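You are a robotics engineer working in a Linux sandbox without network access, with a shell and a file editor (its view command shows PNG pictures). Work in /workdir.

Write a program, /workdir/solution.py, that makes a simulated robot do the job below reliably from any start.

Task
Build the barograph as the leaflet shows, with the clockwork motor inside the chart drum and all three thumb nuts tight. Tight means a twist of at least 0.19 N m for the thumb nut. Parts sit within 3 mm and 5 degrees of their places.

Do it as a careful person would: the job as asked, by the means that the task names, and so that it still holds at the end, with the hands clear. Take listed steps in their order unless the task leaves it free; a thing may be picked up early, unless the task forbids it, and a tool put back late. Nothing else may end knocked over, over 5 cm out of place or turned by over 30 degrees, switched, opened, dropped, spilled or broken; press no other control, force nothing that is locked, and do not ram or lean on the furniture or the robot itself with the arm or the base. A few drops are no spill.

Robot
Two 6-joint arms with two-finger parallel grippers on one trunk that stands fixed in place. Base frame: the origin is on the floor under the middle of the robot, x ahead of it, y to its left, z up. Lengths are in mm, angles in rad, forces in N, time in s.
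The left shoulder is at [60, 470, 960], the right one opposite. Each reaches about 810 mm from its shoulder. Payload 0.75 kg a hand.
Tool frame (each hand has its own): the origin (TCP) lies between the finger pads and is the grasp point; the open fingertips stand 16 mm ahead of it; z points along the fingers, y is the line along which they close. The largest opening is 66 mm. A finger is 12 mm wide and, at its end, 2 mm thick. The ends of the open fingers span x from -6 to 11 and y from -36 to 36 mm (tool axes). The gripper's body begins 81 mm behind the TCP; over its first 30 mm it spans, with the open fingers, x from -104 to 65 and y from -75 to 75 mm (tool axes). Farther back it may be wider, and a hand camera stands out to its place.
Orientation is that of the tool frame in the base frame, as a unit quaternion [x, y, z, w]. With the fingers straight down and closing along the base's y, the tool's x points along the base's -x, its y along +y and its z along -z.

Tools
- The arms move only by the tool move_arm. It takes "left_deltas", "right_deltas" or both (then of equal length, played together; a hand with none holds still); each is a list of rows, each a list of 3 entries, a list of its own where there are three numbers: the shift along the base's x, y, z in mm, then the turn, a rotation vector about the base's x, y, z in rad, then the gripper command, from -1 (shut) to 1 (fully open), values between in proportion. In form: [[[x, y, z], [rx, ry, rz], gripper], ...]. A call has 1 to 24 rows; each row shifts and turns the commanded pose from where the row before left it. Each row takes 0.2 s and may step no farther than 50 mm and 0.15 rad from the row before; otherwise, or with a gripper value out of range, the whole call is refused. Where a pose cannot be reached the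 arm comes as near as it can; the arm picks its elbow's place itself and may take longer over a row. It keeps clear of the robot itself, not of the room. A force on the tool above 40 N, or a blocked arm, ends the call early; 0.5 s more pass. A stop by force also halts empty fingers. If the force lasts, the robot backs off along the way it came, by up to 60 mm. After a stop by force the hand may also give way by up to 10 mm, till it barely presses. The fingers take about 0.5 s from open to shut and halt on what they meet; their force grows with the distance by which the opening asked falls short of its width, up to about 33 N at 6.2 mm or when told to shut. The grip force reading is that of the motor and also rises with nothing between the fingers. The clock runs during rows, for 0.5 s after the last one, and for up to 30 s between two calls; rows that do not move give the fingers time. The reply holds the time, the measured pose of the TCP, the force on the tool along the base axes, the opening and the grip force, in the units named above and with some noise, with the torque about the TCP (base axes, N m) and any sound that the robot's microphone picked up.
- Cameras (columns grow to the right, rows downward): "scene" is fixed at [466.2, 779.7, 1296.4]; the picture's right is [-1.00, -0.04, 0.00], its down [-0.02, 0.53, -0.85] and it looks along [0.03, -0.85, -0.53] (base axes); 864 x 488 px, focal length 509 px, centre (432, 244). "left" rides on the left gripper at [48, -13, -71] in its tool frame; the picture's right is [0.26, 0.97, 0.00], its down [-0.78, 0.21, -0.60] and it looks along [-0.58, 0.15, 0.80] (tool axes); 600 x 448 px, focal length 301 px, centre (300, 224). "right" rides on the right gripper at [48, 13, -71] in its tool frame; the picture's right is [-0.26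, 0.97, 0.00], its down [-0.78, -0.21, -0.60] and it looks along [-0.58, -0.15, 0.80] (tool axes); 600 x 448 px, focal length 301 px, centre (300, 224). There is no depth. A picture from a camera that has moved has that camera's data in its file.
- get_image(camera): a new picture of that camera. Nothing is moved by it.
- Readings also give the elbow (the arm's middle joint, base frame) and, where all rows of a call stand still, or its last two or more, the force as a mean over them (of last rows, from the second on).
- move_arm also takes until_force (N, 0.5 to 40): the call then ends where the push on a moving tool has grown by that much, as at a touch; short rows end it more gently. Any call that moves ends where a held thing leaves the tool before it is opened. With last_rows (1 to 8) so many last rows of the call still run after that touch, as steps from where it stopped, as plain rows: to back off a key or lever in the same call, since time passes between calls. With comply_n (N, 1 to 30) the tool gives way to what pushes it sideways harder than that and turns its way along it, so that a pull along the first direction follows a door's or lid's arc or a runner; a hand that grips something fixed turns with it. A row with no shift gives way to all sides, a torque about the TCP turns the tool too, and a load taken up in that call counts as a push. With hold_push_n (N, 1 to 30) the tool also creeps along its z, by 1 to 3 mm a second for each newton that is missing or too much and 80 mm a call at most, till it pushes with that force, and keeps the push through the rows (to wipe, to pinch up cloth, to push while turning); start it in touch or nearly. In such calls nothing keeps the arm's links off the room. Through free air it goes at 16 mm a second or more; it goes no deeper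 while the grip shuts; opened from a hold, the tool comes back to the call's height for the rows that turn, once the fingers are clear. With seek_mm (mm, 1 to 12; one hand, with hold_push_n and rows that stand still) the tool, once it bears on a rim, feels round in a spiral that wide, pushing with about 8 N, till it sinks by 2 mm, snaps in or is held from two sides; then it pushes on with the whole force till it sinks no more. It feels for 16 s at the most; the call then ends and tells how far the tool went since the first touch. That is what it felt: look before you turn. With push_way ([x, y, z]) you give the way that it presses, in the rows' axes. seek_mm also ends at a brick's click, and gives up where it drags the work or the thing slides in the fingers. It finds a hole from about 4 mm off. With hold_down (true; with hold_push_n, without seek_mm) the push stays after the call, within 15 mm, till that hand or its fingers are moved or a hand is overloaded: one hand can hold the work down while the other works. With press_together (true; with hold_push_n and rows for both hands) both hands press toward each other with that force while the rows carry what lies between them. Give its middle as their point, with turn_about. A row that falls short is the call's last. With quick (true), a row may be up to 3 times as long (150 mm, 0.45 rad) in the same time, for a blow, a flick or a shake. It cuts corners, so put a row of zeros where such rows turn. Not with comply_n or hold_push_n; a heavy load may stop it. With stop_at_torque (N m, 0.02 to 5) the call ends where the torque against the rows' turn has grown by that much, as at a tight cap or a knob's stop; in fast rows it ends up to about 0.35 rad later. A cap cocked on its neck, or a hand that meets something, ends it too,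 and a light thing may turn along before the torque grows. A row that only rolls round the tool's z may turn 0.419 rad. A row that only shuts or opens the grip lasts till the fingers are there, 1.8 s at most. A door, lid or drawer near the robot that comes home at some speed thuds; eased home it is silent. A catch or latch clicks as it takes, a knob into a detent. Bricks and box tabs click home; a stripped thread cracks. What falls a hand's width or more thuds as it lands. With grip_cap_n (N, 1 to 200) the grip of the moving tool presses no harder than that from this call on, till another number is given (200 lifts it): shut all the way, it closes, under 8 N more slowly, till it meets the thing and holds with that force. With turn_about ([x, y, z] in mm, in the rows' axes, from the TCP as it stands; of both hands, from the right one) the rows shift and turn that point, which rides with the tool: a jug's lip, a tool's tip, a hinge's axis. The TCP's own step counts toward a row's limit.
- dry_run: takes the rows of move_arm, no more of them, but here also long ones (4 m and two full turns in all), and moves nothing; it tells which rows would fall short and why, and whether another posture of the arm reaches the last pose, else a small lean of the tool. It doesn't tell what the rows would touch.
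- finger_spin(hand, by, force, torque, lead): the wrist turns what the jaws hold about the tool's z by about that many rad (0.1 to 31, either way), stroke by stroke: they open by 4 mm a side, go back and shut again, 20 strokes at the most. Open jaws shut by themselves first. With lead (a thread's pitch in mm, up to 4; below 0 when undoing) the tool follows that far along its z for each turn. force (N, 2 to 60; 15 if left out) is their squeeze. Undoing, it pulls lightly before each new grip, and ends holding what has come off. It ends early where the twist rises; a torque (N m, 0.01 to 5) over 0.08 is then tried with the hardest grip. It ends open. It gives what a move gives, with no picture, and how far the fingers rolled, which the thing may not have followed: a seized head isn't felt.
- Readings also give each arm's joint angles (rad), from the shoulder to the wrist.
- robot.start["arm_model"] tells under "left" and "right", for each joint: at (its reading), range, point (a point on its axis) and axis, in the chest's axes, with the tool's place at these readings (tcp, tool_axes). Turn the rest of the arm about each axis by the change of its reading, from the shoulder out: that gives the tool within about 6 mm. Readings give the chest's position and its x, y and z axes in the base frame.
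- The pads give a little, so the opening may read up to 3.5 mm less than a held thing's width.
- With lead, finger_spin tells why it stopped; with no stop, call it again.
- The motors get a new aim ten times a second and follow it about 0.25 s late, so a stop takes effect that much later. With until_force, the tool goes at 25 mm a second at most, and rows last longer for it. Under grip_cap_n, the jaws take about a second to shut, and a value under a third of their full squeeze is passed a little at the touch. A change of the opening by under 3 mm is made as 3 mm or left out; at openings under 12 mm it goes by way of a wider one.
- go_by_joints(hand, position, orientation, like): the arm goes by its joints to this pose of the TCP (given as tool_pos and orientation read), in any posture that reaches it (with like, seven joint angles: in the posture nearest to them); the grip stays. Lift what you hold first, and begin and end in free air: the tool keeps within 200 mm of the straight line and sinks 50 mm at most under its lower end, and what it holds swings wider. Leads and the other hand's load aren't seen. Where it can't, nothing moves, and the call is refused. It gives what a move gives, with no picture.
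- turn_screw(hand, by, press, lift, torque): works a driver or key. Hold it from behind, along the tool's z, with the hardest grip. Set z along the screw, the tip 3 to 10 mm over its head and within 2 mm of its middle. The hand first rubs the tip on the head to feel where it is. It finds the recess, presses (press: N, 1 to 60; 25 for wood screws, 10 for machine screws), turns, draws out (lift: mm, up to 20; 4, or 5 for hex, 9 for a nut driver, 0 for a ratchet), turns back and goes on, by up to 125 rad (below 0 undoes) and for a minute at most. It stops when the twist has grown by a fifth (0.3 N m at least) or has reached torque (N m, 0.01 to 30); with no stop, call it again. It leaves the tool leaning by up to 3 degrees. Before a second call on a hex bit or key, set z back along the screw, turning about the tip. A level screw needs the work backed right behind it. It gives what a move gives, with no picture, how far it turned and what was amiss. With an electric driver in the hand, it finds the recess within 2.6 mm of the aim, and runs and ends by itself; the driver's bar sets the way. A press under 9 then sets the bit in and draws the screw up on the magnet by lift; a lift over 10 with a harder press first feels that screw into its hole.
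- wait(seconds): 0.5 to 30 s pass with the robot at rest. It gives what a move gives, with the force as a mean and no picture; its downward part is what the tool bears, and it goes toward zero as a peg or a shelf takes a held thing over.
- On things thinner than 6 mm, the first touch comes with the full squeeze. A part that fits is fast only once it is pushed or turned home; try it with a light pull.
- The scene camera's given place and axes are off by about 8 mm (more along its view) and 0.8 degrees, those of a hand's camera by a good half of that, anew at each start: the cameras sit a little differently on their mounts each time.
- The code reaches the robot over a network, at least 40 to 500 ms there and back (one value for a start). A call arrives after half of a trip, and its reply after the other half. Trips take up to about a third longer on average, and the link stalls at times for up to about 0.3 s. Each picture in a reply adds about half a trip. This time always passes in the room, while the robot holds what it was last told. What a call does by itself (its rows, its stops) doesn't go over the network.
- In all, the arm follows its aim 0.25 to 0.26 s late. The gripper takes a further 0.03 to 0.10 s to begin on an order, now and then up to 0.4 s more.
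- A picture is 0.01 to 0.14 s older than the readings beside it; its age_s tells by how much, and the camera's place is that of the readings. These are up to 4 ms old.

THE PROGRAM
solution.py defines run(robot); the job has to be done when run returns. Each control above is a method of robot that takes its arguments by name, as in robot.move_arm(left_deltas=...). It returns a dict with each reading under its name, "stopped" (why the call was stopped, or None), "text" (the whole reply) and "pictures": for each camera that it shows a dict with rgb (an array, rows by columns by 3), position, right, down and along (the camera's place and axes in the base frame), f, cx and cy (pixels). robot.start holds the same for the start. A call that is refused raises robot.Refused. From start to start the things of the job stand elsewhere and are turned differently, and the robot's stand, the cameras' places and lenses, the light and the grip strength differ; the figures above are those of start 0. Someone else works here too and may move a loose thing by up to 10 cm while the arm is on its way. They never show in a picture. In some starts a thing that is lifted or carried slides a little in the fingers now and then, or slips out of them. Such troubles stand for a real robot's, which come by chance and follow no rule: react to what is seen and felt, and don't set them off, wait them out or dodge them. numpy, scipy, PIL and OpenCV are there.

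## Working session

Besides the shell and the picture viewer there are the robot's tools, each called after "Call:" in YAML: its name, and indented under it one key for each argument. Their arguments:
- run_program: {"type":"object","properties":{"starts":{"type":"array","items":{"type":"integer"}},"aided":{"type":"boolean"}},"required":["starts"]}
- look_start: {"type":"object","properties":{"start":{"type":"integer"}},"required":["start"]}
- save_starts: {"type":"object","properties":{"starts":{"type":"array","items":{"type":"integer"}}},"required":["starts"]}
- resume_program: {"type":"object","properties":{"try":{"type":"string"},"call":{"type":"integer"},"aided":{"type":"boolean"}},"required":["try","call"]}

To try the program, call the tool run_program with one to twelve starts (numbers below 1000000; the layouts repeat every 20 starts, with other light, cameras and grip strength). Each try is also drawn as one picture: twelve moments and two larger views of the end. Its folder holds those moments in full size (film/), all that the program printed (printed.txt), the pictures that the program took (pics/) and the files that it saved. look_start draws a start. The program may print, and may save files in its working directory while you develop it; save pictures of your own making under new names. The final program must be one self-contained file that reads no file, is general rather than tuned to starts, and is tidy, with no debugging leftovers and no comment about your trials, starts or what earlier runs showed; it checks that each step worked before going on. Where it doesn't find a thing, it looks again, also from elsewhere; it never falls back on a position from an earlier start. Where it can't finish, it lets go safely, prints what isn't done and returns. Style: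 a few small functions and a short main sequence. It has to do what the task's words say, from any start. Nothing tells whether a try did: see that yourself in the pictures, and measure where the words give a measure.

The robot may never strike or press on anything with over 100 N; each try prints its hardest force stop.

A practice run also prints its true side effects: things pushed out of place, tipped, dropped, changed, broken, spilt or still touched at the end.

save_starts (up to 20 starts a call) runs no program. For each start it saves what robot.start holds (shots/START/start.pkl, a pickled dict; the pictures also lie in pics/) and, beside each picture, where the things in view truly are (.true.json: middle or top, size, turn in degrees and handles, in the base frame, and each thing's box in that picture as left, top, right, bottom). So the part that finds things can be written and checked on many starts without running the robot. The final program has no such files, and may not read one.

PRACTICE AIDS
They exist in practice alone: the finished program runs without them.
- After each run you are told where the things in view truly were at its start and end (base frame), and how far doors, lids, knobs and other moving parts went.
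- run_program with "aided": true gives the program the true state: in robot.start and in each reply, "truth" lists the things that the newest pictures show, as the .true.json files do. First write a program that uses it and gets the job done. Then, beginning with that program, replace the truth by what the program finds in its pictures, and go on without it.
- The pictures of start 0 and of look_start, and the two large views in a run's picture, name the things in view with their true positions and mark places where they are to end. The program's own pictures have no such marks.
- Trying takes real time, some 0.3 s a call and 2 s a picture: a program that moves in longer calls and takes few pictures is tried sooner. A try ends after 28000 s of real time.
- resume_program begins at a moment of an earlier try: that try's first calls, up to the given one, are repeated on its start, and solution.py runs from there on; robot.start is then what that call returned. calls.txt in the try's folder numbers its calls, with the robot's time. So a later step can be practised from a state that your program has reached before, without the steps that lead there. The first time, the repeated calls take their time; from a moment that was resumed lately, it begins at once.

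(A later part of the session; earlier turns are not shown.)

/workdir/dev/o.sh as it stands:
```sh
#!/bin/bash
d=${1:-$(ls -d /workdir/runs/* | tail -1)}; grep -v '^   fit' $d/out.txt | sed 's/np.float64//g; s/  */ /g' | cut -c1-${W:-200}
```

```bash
                target = self.home[:3, 3] + (ahead, -MIRROR[arm.side] * (beside + aside), 10)
                views.append(self.use(arm).look_at(target, heading + aside / 4, lean, 380))
                views[-1].cover(self.plinth.shape[2:], inv(views[-1].camera) @ self.plinth.pose, 2)
        cells = self.home[:3, 3] + [(x, y, 0) for x in np.arange(-4, 5) * CELL for y in np.arange(-12, 13) * CELL]
        on_plate = (abs(carry(inv(self.plinth.pose), cells)[:, :2]) < (70, 150)).all(1)
        find_parts(views, self.loose, [cell + z * Z for cell, up in zip(cells, on_plate) for z in ((PLATE,) if up else (4, 14))])
        if self.room is None:
            self.room = room_in_front(views, self.home)

    def measure(self, arm, part):
        """Finds the held part and the plinth in one picture. Returns the part's pose on the plinth."""
        view = arm.look()
        part.pose = view.tool @ arm.held
        if arm.width < part.width - 6 or not locate(view, part, doubt(1.5, 1.5, 1.5, .025, .025, .025 * part.long)):
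            raise Trouble(f'the {part.name} is not seen in the hand')
        arm.held = inv(view.tool) @ part.pose
        view.cover(part.shape, inv(view.camera) @ part.pose, 3)
        if not self.see_plinth(view):
            raise Trouble('the plinth is not where it was')
        return inv(self.plinth.pose) @ part.pose

    def confirm(self, arm, part, place, height):
        """Looks, from several sides if need be, whether the part sits at this place of the plinth."""
        seat = pose((*place, height))
        hiding = [Solid(carry(inv(seat), s.corners), show='') for s in self.plinth.shape]
        for heading, lean in ((45, 15), (10, 20), (80, 25)):
            view = arm.look_at((self.plinth.pose @ seat)[:3, 3] + part.height / 2 * Z, heading, lean, 230)
            if self.see_plinth(view):
                guess = inv(view.camera) @ self.plinth.pose @ seat
                found, _, share = view.fit(part.shape + hiding, guess, doubt(.7, .7, 1.5, .01, .01, .02 * part.long), True)
                off = to_six(inv(guess) @ found)
                if share > FOUND and norm(off[:3]) < 2.5 and norm(off[3:]) < 4 * DEG:
                    return
        raise Trouble(f'the {part.name} is not seen in its place')

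    # ------------------------------------------------------------ moving the plinth

    def slide(self, by):
        """Slides the plinth along the table, holding it by the spindle and the pen's post."""
        for arm, place, height, width in zip(self.arms, (SPINDLE, POST), (50, 44), (8, 16.5)):
            point, obstacles = self.on_plinth(place, height)[:3, 3], self.obstacles()
            headings = MIRROR[arm.side] * np.array([80, 85, 90]) * DEG
            costs = grip_costs(arm.side, point, [60 * Z, by, by + 60 * Z], 40,
                               obstacles[norm((obstacles - point)[:, :2], axis=1) > 12], headings)
            lean, heading = np.unravel_index(costs.argmin(), costs.shape)
            arm.opening = 40
            arm.travel(grip_pose(point + 55 * Z, headings[heading], LEANS[lean]))
            self.see_plinth(arm.look())
            for up in (25, 8, 0):
                arm.shift(self.on_plinth(place, height + up)[:3, 3] - carry(arm.tool, [PAD])[0], 6)
            arm.grip(width)
        steps = np.r_[np.arange(1, 21), 20, 20][:, None] / 20 * by
        drive({arm: arm.rows(backward(arm.side, pose(steps) @ arm.tool)) for arm in self.arms})
        self.plinth.pose = pose(by) @ self.plinth.pose
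        for arm in self.arms:
            arm.let_go(40)
        for arm in self.arms:
            arm.shift(55 * Z, 10)
            arm.park()

    def move_plinth(self, goal):
        for _ in range(4):
            by = (goal - self.plinth.pose[:3, 3]) * [1, 1, 0]
            if norm(by) < 15:
                return
            try:
                self.slide(by)
            except Trouble as trouble:
                self.recover(trouble)
            self.find_plinth()
        raise Trouble('the plinth does not slide')

    # ------------------------------------------------------------ fitting one part

    def choose(self, seat):
        """The part for a seat, and the arm and the grip, that are least awkward."""
        parts = [part for part in self.loose if part.name == seat.part and part.pose is not None]
        best = min((plan(arm, part, seat, self.plinth.pose, self.obstacles(part)) for part in parts for arm in self.arms),
                   key=lambda choice: choice.cost, default=None)
        if best is None or best.cost > 60:
            raise Trouble(f'no {seat.part} is found within reach')
        return best

    def pick(self, arm, part, heading, lean):
        def goal(up):
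            return grip_point(part, part.pose, lean) + up * Z

        top, first_yaw = part.height - part.grip, yaw(part.pose)
        arm.opening = OPEN
        arm.travel(grip_pose(goal(top + 35), heading, lean))
        for up, sigma in ((top + 18, 4), (8, 2)):
            if not locate(arm.look(), part, doubt(sigma, sigma, sigma / 2, .005, .005, .01 * sigma * part.long)):
                raise Trouble(f'the {part.name} is not where it was')
            part.pose, arm.opening = upright(part.pose), min(OPEN, part.width + 20)
            turn = to_six(grip_pose(0, heading + yaw(part.pose) - first_yaw, lean) @ inv(arm.tool))[5] * part.long
            arm.shift(goal(up) - carry(arm.tool, [PAD])[0], 6, turn * Z, goal(up))
        for up in (3, 0):
            arm.shift(goal(up) - carry(arm.tool, [PAD])[0])
        held = inv(arm.tool) @ part.pose
        arm.grip(part.width)
        arm.held = pose(-held[1, 3] * Y) @ held
        arm.shift(12 * Z)
        arm.shift(24 * Z, 5)

    def steer(self, arm, part, now, point, angle, pace):
        """Moves the held part from its pose `now` on the plinth to stand upright at a point of the plinth."""
        tilt = np.cross(now[:3, 2], Z)
        turn = tilt * (norm(tilt) > 1.2 * DEG) + (angle - yaw(now)) * part.long * Z
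        axes = self.plinth.pose[:3, :3]
        arm.shift(axes @ (point - now[:3, 3]), pace, axes @ turn, part.pose[:3, 3])
        return self.measure(arm, part)

    def enter(self, arm, part, seat, heading, lean):
        """Brings the held part over its seat and starts it on. Returns its pose on the plinth."""
        mouth = np.r_[seat.place, seat.entry + 2]
        outward = (self.on_plinth(seat.place, 0)[:3, 3] - SHOULDER[arm.side]) * [1, 1, 0]
        slant = Z + (0.15 * outward + 0.25 * np.cross(Z, outward)) / norm(outward)    # so that no joint turns back
        swing = 0.25 * DEG * (part.name == 'pen')                                     # so that the nib clears the drum
        tool = grip_pose(0, heading + 36 * swing, lean)
        tool[:3, 3] = carry(self.plinth.pose, [mouth + 36 * slant])[0] - tool[:3, :3] @ arm.held[:3, 3]
        arm.travel(tool)
        now = self.measure(arm, part)
        for nudge in (0, -1, 1, 0, -1.8, 1.8):
            aim = mouth + nudge * np.array([np.cos(heading), np.sin(heading), 0])
            for up in (24, 15, 8, 3.5, 0):
                if up < now[2, 3] - mouth[2] or up < 20:
                    now = self.steer(arm, part, now, aim + up * slant, up * swing, 2.5)
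            for _ in range(3):
                if norm((now[:3, 3] - aim)[:2]) > 0.8:
                    now = self.steer(arm, part, now, aim, 0, 2)
            arm.shift((seat.entry - 8 - now[2, 3]) * Z, 1.5)
            now = self.measure(arm, part)
            if now[2, 3] < seat.entry - 3.5 and norm(now[:2, 3] - seat.place) < 2.5:
                return now
            arm.shift(20 * Z, 4)
            now = self.measure(arm, part)
        raise Trouble(f'the {part.name} does not go on')

    def lower(self, arm, part, seat, now):
        """Takes a part that is started on down to its seat, lets go and draws back."""
        for extra in (1.5, 4):
            if now[2, 3] > seat.release + 1.5:
                arm.shift((seat.release - extra - now[2, 3]) * Z, 4)
                now = self.measure(arm, part)
        arm.let_go(part.width + 10)
        arm.shift((seat.entry + 30 - seat.release) * Z, 12)

    def fit(self, seat):
        """Fetches a part, puts it in its seat and sees that it is there."""
        for attempt in range(6):
            try:
                _, arm, part, lean, pick_heading, seat_heading = self.choose(seat)
                self.pick(self.use(arm), part, pick_heading, lean)
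                self.lower(arm, part, seat, self.enter(arm, part, seat, seat_heading, lean))
                self.confirm(arm, part, seat.place, seat.release if part.name == 'nut' else seat.height)
                self.loose.remove(part)
                return part
            except Trouble as trouble:
                self.recover(trouble)
                self.find_plinth()
                self.survey((0, 50, -50)[attempt % 3])
        raise Trouble(f'the {seat.part} could not be fitted')

    def build(self, seat):
        part = self.fit(seat)
        if part.name == 'nut':
            self.tighten(part, seat)
        self.plinth.shape = self.plinth.shape + [s.moved(pose((*seat.place, seat.height))) for s in part.shape]

    def recover(self, trouble):
        """Sets down whatever a hand still holds, and takes both hands away."""
        print('trouble:', trouble)
        for arm in self.arms:
            if arm.held is not None and arm.width > 8:
                spot = pose(self.on_plinth(SPARE, PLATE)[:3, 3], yaw(arm.tool @ arm.held) * Z)
                arm.travel(pose(15 * Z) @ spot @ inv(arm.held))
                arm.shift((spot - arm.tool @ arm.held)[:3, 3] - Z)
            if arm.tool[2, 3] < CLEAR + 15 or arm.opening < 5:
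                arm.let_go(max(arm.opening, arm.width + 12))
                arm.shift(40 * Z, 8)
            arm.park()

    # ------------------------------------------------------------ tightening a nut

    def tighten(self, nut, seat):
        for _ in range(3):
            try:
                nut.pose = self.on_plinth(seat.place, seat.height + 3)
                Wrench(self.nearer_arm(nut.pose[:3, 3]), nut, seat.height).work()
                return self.confirm(self.nearer_arm(nut.pose[:3, 3]), nut, seat.place, seat.height)
            except Trouble as trouble:
                self.recover(trouble)
                self.find_plinth()
        raise Trouble('a thumb nut is not tight')


class Wrench:
    """A hand that turns a nut stroke by stroke about the nut's own axis, leaning as much as its reach needs."""

    def __init__(self, arm, nut, seat_height):
        self.arm, self.nut, self.angle, self.bias = arm, nut, 0, np.zeros(3)
        self.outward = np.arctan2(*(nut.pose[:3, 3] - SHOULDER[arm.side])[1::-1])
        stretch = norm(wrist(arm.side, grip_pose(nut.pose[:3, 3] + 20 * Z, self.outward + SWING, LEANS)), axis=1)
        self.lean = LEANS[np.argmax(stretch < REACH + 3)]
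        self.height = TABLE + seat_height + tip_depth(self.lean) + 3

    def tool(self, angle, up=0):
        return grip_pose(np.r_[self.nut.pose[:2, 3], self.height + up] + self.bias, self.outward + angle, self.lean)

    def error(self):
        return carry(self.arm.tool, [PAD])[0] - np.r_[self.nut.pose[:2, 3], self.height]

    def see_nut(self):
        if not locate(self.arm.look(), self.nut, doubt(1.5, 1.5, 1.5, .003, .003, 0)):
            raise Trouble('the nut is not seen between the fingers')
        self.nut.pose = upright(self.nut.pose)

    def turn_to(self, angle):
        """Swings the hand round the nut. Returns the clockwise twist as read."""
        angles, self.angle = np.linspace(self.angle, angle, int(abs(angle - self.angle) / 0.13) + 2)[1:], angle
        self.arm.follow([self.tool(a) for a in angles], rest=0)
        return -self.arm.reply[self.arm.side + '_moment'][2]

    def approach(self):
        self.arm.opening = self.nut.width + 10
        self.arm.travel(self.tool(0, 26))
        for up in (14, 6, 1):
            self.see_nut()
            self.arm.shift(up * Z - self.error(), 4)
        self.bias = (forward(self.arm.side, self.arm.want) - self.arm.tool)[:3, 3]

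    def stroke(self, start, stops, look):
        """Grips at one angle, turns through the others and lets go. Returns the twists read on the way."""
        self.turn_to(start)
        if look:
            self.see_nut()
        self.bias -= 0.35 * self.error()
        self.arm.grip(self.nut.width)
        twists = []
        for angle in stops:
            if max(twists, default=0) < 2.4 * TIGHT:
                twists.append(self.turn_to(angle))
        if max(twists) > TIGHT:
            self.arm.let_go(self.nut.width + 10)
        else:
            self.arm.set_opening(self.nut.width + 10)
        return twists

    def work(self):
        self.approach()
        running = [0.08]
        for count in range(45):
            twists = self.stroke(SWING, (0.2 - SWING, -SWING), count % 3 == 0)
            if max(twists) < np.median(running) + 0.11:
                running += twists
            elif sorted(self.stroke(0.5, np.arange(0.38, -0.5, -0.07), True) + [0])[-2] > np.median(running) + TIGHT:
                return self.arm.shift(30 * Z, 8)
        raise Trouble('the nut does not get tight')


def assemble(bench, seats):
    """The leaflet's steps. The rods lie at the arms' limit, so the plinth is drawn nearer while they are built on."""
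    for arm in bench.arms:
        arm.relax()
        arm.park()
    bench.home = bench.plinth.pose = calibrate(bench.arms)
    bench.survey()
    bench.move_plinth(bench.home[:3, 3] - min(100, bench.room - 8) * X)
    while seats:
        if seats[0] is RECORDER[0]:
            bench.move_plinth(bench.home[:3, 3])
        bench.build(seats[0])
        seats.pop(0)
    for arm in bench.arms:
        arm.park()
E
cat > src/z_run.py <<'E'


def run(robot):
    bench, seats = Bench(robot), MOVEMENT + RECORDER
    try:
        assemble(bench, seats)
        print('The barograph is built.')
    except (Trouble, robot.Refused) as trouble:
        print('Not done:', ', '.join(seat.part for seat in seats))
        bench.recover(trouble)
E
python3 - <<'E'
s=open('/workdir/dev/hook.py').read()
a=s.index('def checkpoint'); b=s.index('def run(robot)')
s=s[:a]+'''def checkpoint(name, b, **more):
    print('CHECKPOINT', name, 'call', CALLS[0])
    pickle.dump(dict(call=CALLS[0], arms=[{k: v for k, v in a.__dict__.items() if k not in ('robot', 'reply')} for a in b.arms], home=b.home, room=b.room, P=b.plinth.pose,
        loose=[(p.name, p.pose) for p in b.loose], **more), open('cp_%s.pkl' % name, 'wb'))
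def restore(robot):
    import base64
    cp = pickle.loads(base64.b64decode(SAVED)); b = Bench(robot); CALLS[0] = cp['call']; b.home, b.room, b.plinth.pose = cp['home'], cp['room'], cp['P']
    for a, d in zip(b.arms, cp['arms']): a.__dict__.update(d); a.note(robot.start)
    b.loose = []
    for n, p in cp['loose']: q = next(k for k in kit() if k.name == n); q.pose = p; b.loose.append(q)
    seats = MOVEMENT + RECORDER
    for s in seats[:cp['done']]: b.plinth.shape = b.plinth.shape + [x.moved(pose((*s.place, s.height))) for x in next(k for k in kit() if k.name == s.part).shape]
    return b, seats[cp['done']:]
def wrap(cls, name, after=None, before=None):
    f = getattr(cls, name)
    def g(self, *a, **k):
        if before: before(self, *a)
        out = f(self, *a, **k)
        if after: after(self, out, *a)
        return out
    setattr(cls, name, g)
DONE = lambda b: 15 - len(b.loose)
def _survey(b, out, *a):
    print('survey room', b.room, 'call', CALLS[0])
    for p in b.loose:
        t = [np.array(x['centre']) for e in LOG[-12:] for x in e['truth'] or [] if NAMES[p.name] in x['name']]
        print('  ', p.name, None if p.pose is None else (p.pose[:3, 3].round(1), round(yaw(p.pose) / DEG, 1), t and min((p.pose[:2, 3] - c[:2] for c in t), key=norm).round(0)))
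    checkpoint('survey%d' % CALLS[0], b, done=DONE(b))
wrap(Bench, 'survey', _survey)
wrap(Bench, 'choose', lambda b, o, s: print('==', s.part, s.place, o.arm.side, 'cost %.1f lean %.0f h %.0f %.0f' % (o.cost, o.lean / DEG, o.pick_heading / DEG, o.seat_heading / DEG), 'call', CALLS[0]))
wrap(Bench, 'pick', lambda b, o, a, p, *r: print(' picked', state(a), 'held', a.held[:3, 3], 'from', p.pose[:3, 3]))
SEAT = [None]
wrap(Bench, 'enter', before=lambda b, a, p, s, *r: SEAT.__setitem__(0, s))
def _measure(b, now, a, p):
    LOG[-1].update(part=p.name, part_pose=p.pose, plinth=b.plinth.pose, done=DONE(b))
    print('  m', len(LOG) - 1, now[:3, 3] - (*SEAT[0].place, SEAT[0].entry), 'tilt', now[:2, 2] / DEG, 'yaw %.1f' % (yaw(now) / DEG) if p.long else '', 'held', a.held[:3, 3], 'q', SHARES[-4:])
wrap(Bench, 'measure', _measure)
wrap(Bench, 'confirm', lambda b, o, a, p, pl, h: print(' confirmed', SHARES[-3:], MOVED[0], tr(a.robot, NAMES[p.name], pl)))
wrap(Bench, 'build', lambda b, o, s: checkpoint('%02d' % DONE(b), b, done=DONE(b)))
wrap(Bench, 'move_plinth', lambda b, o, g: (print('plinth', b.plinth.pose[:3, 3], yaw(b.plinth.pose) / DEG, 'goal', g, truth(b.arms[0].robot, 'plinth')), checkpoint('moved%02d' % DONE(b), b, done=DONE(b))))
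wrap(Wrench, 'stroke', lambda w, o, *a: print('  stroke', np.array(o), 'err', w.error(), 'bias', w.bias, 'nut z %.1f' % (w.nut.pose[2, 3] - TABLE), 'lean %.0f' % (w.lean / DEG), [(c[2] - 747, y) for c, y, t in truth(w.arm.robot, 'nut') if norm(c[:2] - w.nut.pose[:2, 3]) < 25]))
wrap(Calibration, 'look_round', lambda c, o, a, f: print('cal', a.side, o, to_six(c.plinth(c.x))[[0, 1, 5]], np.array([norm(m) for m in c.misfits(c.x)]).round(1)))
'''+s[b:]
s=s.replace("LOG = []; COUNT = [0]; CALLS = [0]","LOG = []; COUNT = [0]; CALLS = [0]; SHARES = []; MOVED = [0]")
s=s.replace("    who = sys._getframe(1).f_code.co_name\n","    who = sys._getframe(1).f_code.co_name; SHARES.append(round(float(out[2]), 2)); MOVED[0] = to_six(inv(frame) @ out[0]) * [1, 1, 1, 57, 57, 57]\n")
s=s.replace("cv2.imwrite('fit%03d.jpg' % COUNT[0], draw(self, shape, out[0], '%d %s %.2f' % (COUNT[0], who, out[2])))","if who != 'add' and (len(a) and a[0] or out[2] < .35): cv2.imwrite('fit%04d.jpg' % COUNT[0], draw(self, shape, out[0], '%d pic %d %s %.2f' % (COUNT[0], self.number, who, out[2])), [1, 80])")
s=s.replace("sys.stdout = open('out.txt', 'w');","sys.stdout = open('out.txt', 'w', buffering=1);")
s=s[:s.index('def true_parts')]+s[s.index('def tr(robot'):]
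open('/workdir/dev/hook.py','w').write(s)
E
cat > dev/x7.py <<'E'
def main(robot):
    b = Bench(robot)
    for arm in b.arms: arm.relax(); arm.park()
    b.home = b.plinth.pose = calibrate(b.arms)
    b.survey()
    b.move_plinth(b.home[:3, 3] - min(100, b.room - 8) * X)
    for s in MOVEMENT[:2]: b.build(s)
E
dev/mk.sh dev/x7.py; python3 -m pyflakes solution.py 2>/dev/null | head; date
```

```text
1125 solution.py
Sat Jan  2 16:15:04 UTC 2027
```

Call:
run_program:
  starts: [0,9]
  aided: true

```text
start 0: the program ran to its end; ended at 438 s after 196 calls; force stops 0; side effects: none; picture: runs/023_start0/film.png
truly, at the start (base frame, mm): aneroid capsule middle [478.0, 215.0, 754.0], turned -89.0 degrees; aneroid capsule middle [477.0, 285.0, 754.0], turned -89.0 degrees; aneroid capsule middle [553.0, 216.0, 754.0], turned -89.0 degrees; aneroid capsule middle [552.0, 286.0, 754.0], turned -89.0 degrees; aneroid capsule middle [552.0, 356.0, 754.0], turned -89.0 degrees; brass pillar middle [672.0, -322.0, 794.0], turned -93.0 degrees; brass pillar middle [669.0, -382.0, 794.0], turned -93.0 degrees; cross beam middle [529.0, -379.0, 760.0], turned -93.0 degrees; clockwork motor middle [658.0, 217.0, 772.0], turned -89.0 degrees; chart drum middle [657.0, 327.0, 796.0], turned -89.0 degrees; pen arm middle [595.0, -398.0, 770.0], turned -93.0 degrees; ink bottle middle [460.0, -445.0, 771.0], turned -93.0 degrees; thumb nut middle [468.0, -310.0, 755.0], turned -93.0 degrees; thumb nut middle [464.0, -370.0, 755.0], turned -93.0 degrees; thumb nut middle [477.0, 358.0, 755.0], turned -89.0 degrees; barograph plinth middle [592.0, -50.0, 812.0], turned -90.0 degrees
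truly, at the end (base frame, mm): aneroid capsule middle [478.0, 215.0, 754.0], turned -89.0 degrees; aneroid capsule middle [477.0, 285.0, 754.0], turned -89.0 degrees; aneroid capsule middle [553.0, 216.0, 754.0], turned -89.0 degrees; aneroid capsule middle [552.0, 286.0, 754.0], turned -89.0 degrees; aneroid capsule middle [516.0, -74.0, 784.0], turned -80.0 degrees; brass pillar middle [670.0, -322.0, 794.0], turned -94.0 degrees; brass pillar middle [667.0, -382.0, 794.0], turned -94.0 degrees; cross beam middle [527.0, -378.0, 760.0], turned -94.0 degrees; clockwork motor middle [658.0, 217.0, 772.0], turned -89.0 degrees; chart drum middle [657.0, 327.0, 796.0], turned -89.0 degrees; pen arm middle [593.0, -398.0, 770.0], turned -94.0 degrees; ink bottle middle [542.0, -177.0, 793.0], turned -28.0 degrees; thumb nut middle [466.0, -309.0, 755.0], turned -94.0 degrees; thumb nut middle [462.0, -369.0, 755.0], turned -94.0 degrees; thumb nut middle [477.0, 358.0, 755.0], turned -89.0 degrees; barograph plinth middle [496.0, -50.0, 812.0], turned -90.0 degrees

start 9: the program ran to its end; ended at 460 s after 209 calls; force stops 0; side effects: none; picture: runs/023_start9/film.png
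truly, at the start (base frame, mm): aneroid capsule middle [459.0, 211.0, 754.0], turned -88.0 degrees; aneroid capsule middle [456.0, 281.0, 754.0], turned -88.0 degrees; aneroid capsule middle [534.0, 214.0, 754.0], turned -88.0 degrees; aneroid capsule middle [531.0, 284.0, 754.0], turned -88.0 degrees; aneroid capsule middle [529.0, 354.0, 754.0], turned -88.0 degrees; brass pillar middle [610.0, -309.0, 794.0], turned -93.0 degrees; brass pillar middle [607.0, -369.0, 794.0], turned -93.0 degrees; cross beam middle [467.0, -366.0, 760.0], turned -93.0 degrees; clockwork motor middle [639.0, 218.0, 772.0], turned -88.0 degrees; chart drum middle [635.0, 328.0, 796.0], turned -88.0 degrees; pen arm middle [533.0, -385.0, 770.0], turned -93.0 degrees; ink bottle middle [398.0, -432.0, 771.0], turned -93.0 degrees; thumb nut middle [406.0, -297.0, 755.0], turned -93.0 degrees; thumb nut middle [402.0, -357.0, 755.0], turned -93.0 degrees; thumb nut middle [454.0, 354.0, 755.0], turned -88.0 degrees; barograph plinth middle [542.0, -50.0, 812.0], turned -90.0 degrees
truly, at the end (base frame, mm): aneroid capsule middle [459.0, 211.0, 754.0], turned -88.0 degrees; aneroid capsule middle [456.0, 281.0, 754.0], turned -88.0 degrees; aneroid capsule middle [534.0, 214.0, 754.0], turned -88.0 degrees; aneroid capsule middle [531.0, 284.0, 754.0], turned -88.0 degrees; aneroid capsule middle [467.0, -76.0, 784.0], turned -89.0 degrees; brass pillar middle [611.0, -309.0, 794.0], turned -93.0 degrees; brass pillar middle [607.0, -369.0, 794.0], turned -93.0 degrees; cross beam middle [467.0, -366.0, 760.0], turned -93.0 degrees; clockwork motor middle [639.0, 218.0, 772.0], turned -88.0 degrees; chart drum middle [635.0, 328.0, 796.0], turned -88.0 degrees; pen arm middle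 [533.0, -384.0, 770.0], turned -93.0 degrees; ink bottle middle [491.0, -180.0, 793.0], turned 37.0 degrees; thumb nut middle [407.0, -297.0, 755.0], turned -93.0 degrees; thumb nut middle [403.0, -357.0, 755.0], turned -93.0 degrees; thumb nut middle [454.0, 354.0, 755.0], turned -88.0 degrees; barograph plinth middle [447.0, -51.0, 812.0], turned -91.0 degrees
```

```bash
cd /workdir; for d in $(ls -d runs/* | tail -2); do echo $d; W=220 dev/o.sh $d | head -90; done
```

```text
runs/023_start0
cal left 7 [584.21 -61.59 -0.02] [0.5 1.9 0.5 1.5 0.5 1.7 1.8 0.7 1.8 0.9]
cal right 7 [592.54 -52.33 -0.01] [0.6 1.9 0.8 2. 0.5 2.2 3.4 1. 2.4 2.2 0.7 1.9 0.7 2. 0.5 2. 2.3 1. 1.3 2.6]
survey room 153 call 85
 drum (array([657.4, 324.2, 748.8]), (0.0), array([ 0., -3.]))
 motor (array([658.5, 214.7, 748.9]), (0.0), array([ 1., -2.]))
 beam (array([ 525.4, -380.7, 755.6]), (-3.7), array([-4., -2.]))
 bottle (array([ 456.4, -446.7, 747.1]), (0.0), array([-4., -2.]))
 pillar (array([ 666. , -384.7, 749. ]), (0.0), array([-3., -3.]))
 pillar (array([ 670.6, -324.4, 747.4]), (0.0), array([-1., -2.]))
 nut (array([ 461. , -371.2, 747.7]), (0.0), array([-3., -1.]))
 nut (array([ 464.6, -311.2, 747.7]), (0.0), array([-3., -1.]))
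 nut (array([477.3, 356.1, 749.2]), (0.0), array([ 0., -2.]))
 capsule (array([478.1, 282.8, 748.4]), (0.0), array([ 1., -2.]))
 capsule (array([552. , 283.3, 749.6]), (0.0), array([-0., -3.]))
 capsule (array([551.8, 353.6, 748.8]), (0.0), array([-0., -2.]))
 capsule (array([480. , 213.3, 746. ]), (0.0), array([ 2., -2.]))
 capsule (array([553. , 213.7, 748.5]), (0.0), array([-0., -2.]))
 pen (array([ 583.5, -484. , 756.9]), (-4.4), array([-12., -86.]))
CHECKPOINT survey85 call 85
plinth [496.86 -50.09 739.57] -0.2570711496699415 goal [492.54 -52.33 740. ] [([496.0, -50.0, 812.0], -90.0, 0)]
CHECKPOINT moved00 call 115
== bottle (45, -128) right cost 4.1 lean 12 h 35 100 call 115
 picked right call 126 t 276 at [ 453.56 -445.57 813.92] F [-1.8 -0.9 -7.2] M [ 0.04 -0.24 -0.04] w 22.4 f 32.8 held [ 8.96 0. 32.45] from [ 455.13 -446.29 749.37]
 m 31 [ 0.5 11.59 37.19] tilt [-0.38 0.5 ] held [ 8.52 -0.21 32.54] q [0.72, 0.72, 0.57, 0.57]
 m 32 [-0.08 6.11 25.23] tilt [-0.46 0.52] held [ 8.54 -0.22 32.48] q [0.66, 0.66, 0.56, 0.57]
 m 33 [-0.48 5.21 17.71] tilt [-0.52 0.47] held [ 8.54 -0.2 32.46] q [0.68, 0.68, 0.54, 0.54]
 m 34 [-2.51 1.9 5.72] tilt [0.21 0.64] held [ 8.53 -0.16 32.46] q [0.67, 0.67, 0.54, 0.54]
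 m 35 [1.95 1.29 9.14] tilt [-0.12 0.28] held [ 8.55 -0.17 32.4 ] q [0.69, 0.69, 0.57, 0.49]
 m 36 [ 0.33 -0.1 -0. ] tilt [-0.3 0.22] held [ 8.52 -0.18 32.44] q [0.63, 0.62, 0.54, 0.44]
 m 37 [ 0.08 -1.28 -5.27] tilt [-0.09 0.56] held [ 8.59 -0.2 32.49] q [0.63, 0.63, 0.52, 0.53]
 m 38 [ 0.91 -1.02 -8.33] tilt [-0.47 0.25] held [ 8.44 -0.34 32.5 ] q [0.58, 0.58, 0.54, 0.54]
 confirmed [0.56, 0.56, 0.55] [ 0.05 -0.11 0.21 0.01 0.09 -0. ] ('[ 1. 1. 53.] yaw -28.0 tilt 0;', ([496.0, -50.0, 812.0], -90.0))
CHECKPOINT 01 call 152
== capsule (20, -25) left cost 10.3 lean 48 h -85 -75 call 152
 picked left call 164 t 365 at [552.36 358.84 803.53] F [11. 0.3 -5.9] M [ 0.05 -0.14 0.18] w 50.5 f 33.0 held [10.66 0. 16.03] from [552.98 353.73 749.87]
 m 42 [ 8.72 3.28 34.84] tilt [0. 0.48] held [10.51 0.14 15.76] q [0.62, 0.62, 0.62, 0.61]
 m 43 [ 7.19 0.58 23.02] tilt [ 0.17 -0.01] held [10.54 0.12 15.76] q [0.59, 0.59, 0.62, 0.62]
 m 44 [ 3.32 0.31 18.74] tilt [0.51 0.41] held [10.54 0.01 15.57] q [0.56, 0.56, 0.63, 0.63]
 m 45 [ 2.73 -0.3 9.83] tilt [0.14 0.21] held [10.67 0.16 15.7 ] q [0.61, 0.61, 0.63, 0.61]
 m 46 [1.08 0.07 6.55] tilt [-0.12 0.03] held [10.63 0.13 15.68] q [0.67, 0.68, 0.63, 0.63]
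 m 47 [1.08 0.32 3.38] tilt [-0.08 0.08] held [10.67 0.11 15.58] q [0.66, 0.66, 0.62, 0.62]
 m 48 [-0.35 0.73 -0.05] tilt [ 0.01 -0.03] held [10.62 0.13 15.71] q [0.66, 0.66, 0.58, 0.58]
 m 49 [-0.7 -0.84 2.48] tilt [ 0.39 -0.04] held [10.61 0.1 15.69] q [0.63, 0.63, 0.59, 0.59]
 m 50 [-0.77 -0.77 1.78] tilt [ 0.5 -0.14] held [10.57 0.15 15.79] q [0.67, 0.67, 0.6, 0.6]
 m 51 [-0.34 0.37 -7.17] tilt [0.1 0.38] held [10.6 0.16 15.73] q [0.66, 0.66, 0.56, 0.56]
 m 52 [ 0.08 0.14 -32.32] tilt [-0.07 0.68] held [10.58 0.17 15.77] q [0.57, 0.57, 0.53, 0.53]
 confirmed [0.64, 0.64, 0.68] [-0.25 0.44 0.49 -0.3 -0.14 -0. ] ('[ 0. 1. 44.] yaw -80.0 tilt 0;', ([496.0, -50.0, 812.0], -90.0))
CHECKPOINT 02 call 196
real 642 s cpu 274 s calls 196 pics 54
runs/023_start9
cal left 7 [550.04 -44.2 0.01] [0.4 2.9 0.4 2.3 0.6 2.3 2.3 0.6 2.4 2. ]
cal right 7 [540.94 -52.67 -0.01] [0.4 2.9 0.4 2.2 0.6 2.3 2.3 0.6 2.4 2. 0.7 1.9 0.8 1.6 0.7 2.5 1.2 1.2 2.2 1.4]
survey room 151 call 85
 drum (array([637.3, 324.6, 747.1]), (0.0), array([ 2., -3.]))
 motor (array([638.5, 214.2, 750.2]), (0.0), array([-1., -4.]))
 beam (array([ 463.7, -367.2, 755.7]), (-4.0), array([-3., -1.]))
 bottle (array([ 393.7, -433. , 747.1]), (0.0), array([-4., -1.]))
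 pillar (array([ 603.7, -372.2, 748.4]), (0.0), array([-3., -3.]))
 pillar (array([ 608. , -312.2, 749. ]), (0.0), array([-2., -3.]))
 nut (array([455.5, 351.8, 749. ]), (0.0), array([ 1., -2.]))
 nut (array([ 399.5, -358.2, 746.3]), (0.0), array([-2., -1.]))
 nut (array([ 402.9, -298.3, 749.5]), (0.0), array([-3., -1.]))
 capsule (array([458.3, 278.6, 748.9]), (0.0), array([ 2., -2.]))
 capsule (array([459.9, 208.8, 749. ]), (0.0), array([ 1., -2.]))
 capsule (array([530.4, 350.8, 748.6]), (0.0), array([ 1., -3.]))
 capsule (array([534.6, 211.5, 748.5]), (0.0), array([ 1., -3.]))
 capsule (array([532.1, 280.8, 749.1]), (0.0), array([ 1., -3.]))
 pen (array([ 522.3, -470.9, 755.8]), (-5.0), array([-11., -86.]))
CHECKPOINT survey85 call 85
plinth [446.21 -53.08 739.15] -1.246477124874663 goal [440.94 -52.67 740. ] [([447.0, -51.0, 812.0], -91.0, 0)]
CHECKPOINT moved00 call 115
== bottle (45, -128) right cost 4.7 lean 15 h -50 80 call 115
 picked right call 126 t 267 at [ 395.12 -434.16 815.6 ] F [-0.1 -0.5 -6.8] M [ 0.09 -0.24 0.07] w 22.6 f 29.3 held [11.04 0. 31.87] from [ 393.57 -432.42 749.42]
 m 31 [-1.11 9.47 36.34] tilt [-1.32 0.2 ] held [11.2 -0.34 32.22] q [0.67, 0.67, 0.52, 0.52]
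 m 32 [-0.71 6.47 25.08] tilt [0.1 0.03] held [11.26 -0.42 32.18] q [0.67, 0.67, 0.51, 0.52]
 m 33 [ 0.28 5.22 17.65] tilt [0.1 0.09] held [11.24 -0.33 32.21] q [0.69, 0.69, 0.47, 0.47]
 m 34 [ 0.08 2.61 10.12] tilt [0.05 0.1 ] held [11.29 -0.29 32.18] q [0.71, 0.71, 0.46, 0.46]
 m 35 [-1.52 1.62 5.58] tilt [0.08 0.11] held [11.3 -0.3 32.16] q [0.68, 0.68, 0.44, 0.44]
 m 36 [-0.14 0.18 2.68] tilt [0.06 0.09] held [11.28 -0.27 32.18] q [0.67, 0.67, 0.44, 0.44]
 m 37 [ 0.31 -0.72 -7.55] tilt [-0.3 -0.07] held [11.04 -0.59 32.27] q [0.59, 0.59, 0.41, 0.41]
 m 38 [ 0.59 -0.52 -7.97] tilt [-0.55 -0.24] held [10.93 -0.6 32.27] q [0.58, 0.58, 0.4, 0.41]
 m 39 [ 0.67 -0.76 -7.97] tilt [-0.56 -0.29] held [10.99 -0.6 32.21] q [0.57, 0.57, 0.39, 0.4]
 confirmed [0.53, 0.53, 0.54] [ 0.15 -0.03 0.33 0.04 0.18 -0. ] ('[ 1.2 -0.2 53. ] yaw 37.0 tilt 0;', ([447.0, -51.0, 812.0], -91.0))
CHECKPOINT 01 call 155
== capsule (20, -25) left cost 8.6 lean 40 h -75 -75 call 155
 picked left call 167 t 361 at [528.2 354.53 800.21] F [ 5.4 -1.2 -5.8] M [ 0.1 -0.14 0.18] w 49.5 f 29.0 held [ 9.46 0. 17.24] from [531.53 351.34 748.46]
 m 43 [ 9.6 2.93 32.95] tilt [ 0.46 -0.14] held [ 9.97 -0.14 17.08] q [0.63, 0.64, 0.57, 0.58]
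 m 44 [ 7.86 0.25 27.09] tilt [ 0.58 -0.33] held [ 9.97 -0.15 17.09] q [0.62, 0.62, 0.54, 0.53]
 m 45 [ 4.9 0.69 17.24] tilt [ 0.59 -0.31] held [ 9.92 -0.08 17.26] q [0.58, 0.58, 0.55, 0.52]
 m 46 [ 2.57 -0.31 12.4 ] tilt [ 0.42 -0.13] held [ 9.94 -0.11 17.18] q [0.61, 0.6, 0.54, 0.44]
 m 47 [ 0.17 -0.09 4.63] tilt [ 0.6 -0.03] held [ 9.95 -0.09 17.17] q [0.59, 0.59, 0.53, 0.53]
 m 48 [-0.07 0.91 0.76] tilt [ 0.59 -0.22] held [ 9.96 -0.1 17.13] q [0.6, 0.6, 0.44, 0.51]
 m 49 [ 0.44 -0.43 4.03] tilt [ 0.76 -0.37] held [ 9.95 -0.12 17.12] q [0.59, 0.59, 0.48, 0.52]
 m 50 [ 0.41 -1.92 -0.52] tilt [ 0.63 -1.47] held [10.1 -0.09 16.79] q [0.58, 0.58, 0.5, 0.54]
 m 51 [ 0.33 -2.67 14.39] tilt [ 0.56 -1.69] held [10.08 -0.09 16.86] q [0.56, 0.56, 0.55, 0.55]
 m 52 [ 2.9 2.91 13.01] tilt [ 0.51 -0.58] held [10.07 -0.12 16.81] q [0.6, 0.6, 0.56, 0.55]
 m 53 [ 2. 0.15 10.4 ] tilt [ 0.36 -0.34] held [10.11 -0.1 16.77] q [0.59, 0.59, 0.55, 0.55]
 m 54 [0.56 1.4 4.26] tilt [ 0.44 -0.52] held [10.13 -0.07 16.77] q [0.59, 0.59, 0.49, 0.53]
 m 55 [0.76 1.44 3.1 ] tilt [ 0.29 -0.39] held [10.12 -0.07 16.78] q [0.57, 0.57, 0.49, 0.53]
 m 56 [0.2 1.25 1.53] tilt [ 0.34 -0.41] held [10.12 -0.08 16.76] q [0.59, 0.59, 0.52, 0.32]
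 m 57 [-0.2 0.51 -6.03] tilt [ 0.23 -0.22] held [10.15 -0.05 16.73] q [0.61, 0.61, 0.51, 0.51]
 m 58 [ -0.42 0.49 -31.35] tilt [0.24 0.02] held [10.2 -0.09 16.7 ] q [0.58, 0.58, 0.44, 0.44]
 confirmed [0.53, 0.53, 0.62] [-0.41 0.44 0.78 -0.2 -0.06 -0. ] ('[ 0.4 0.4 44. ] yaw -89.0 tilt 0;', ([447.0, -51.0, 812.0], -91.0))
CHECKPOINT 02 call 209
real 694 s cpu 300 s calls 209 pics 60
```

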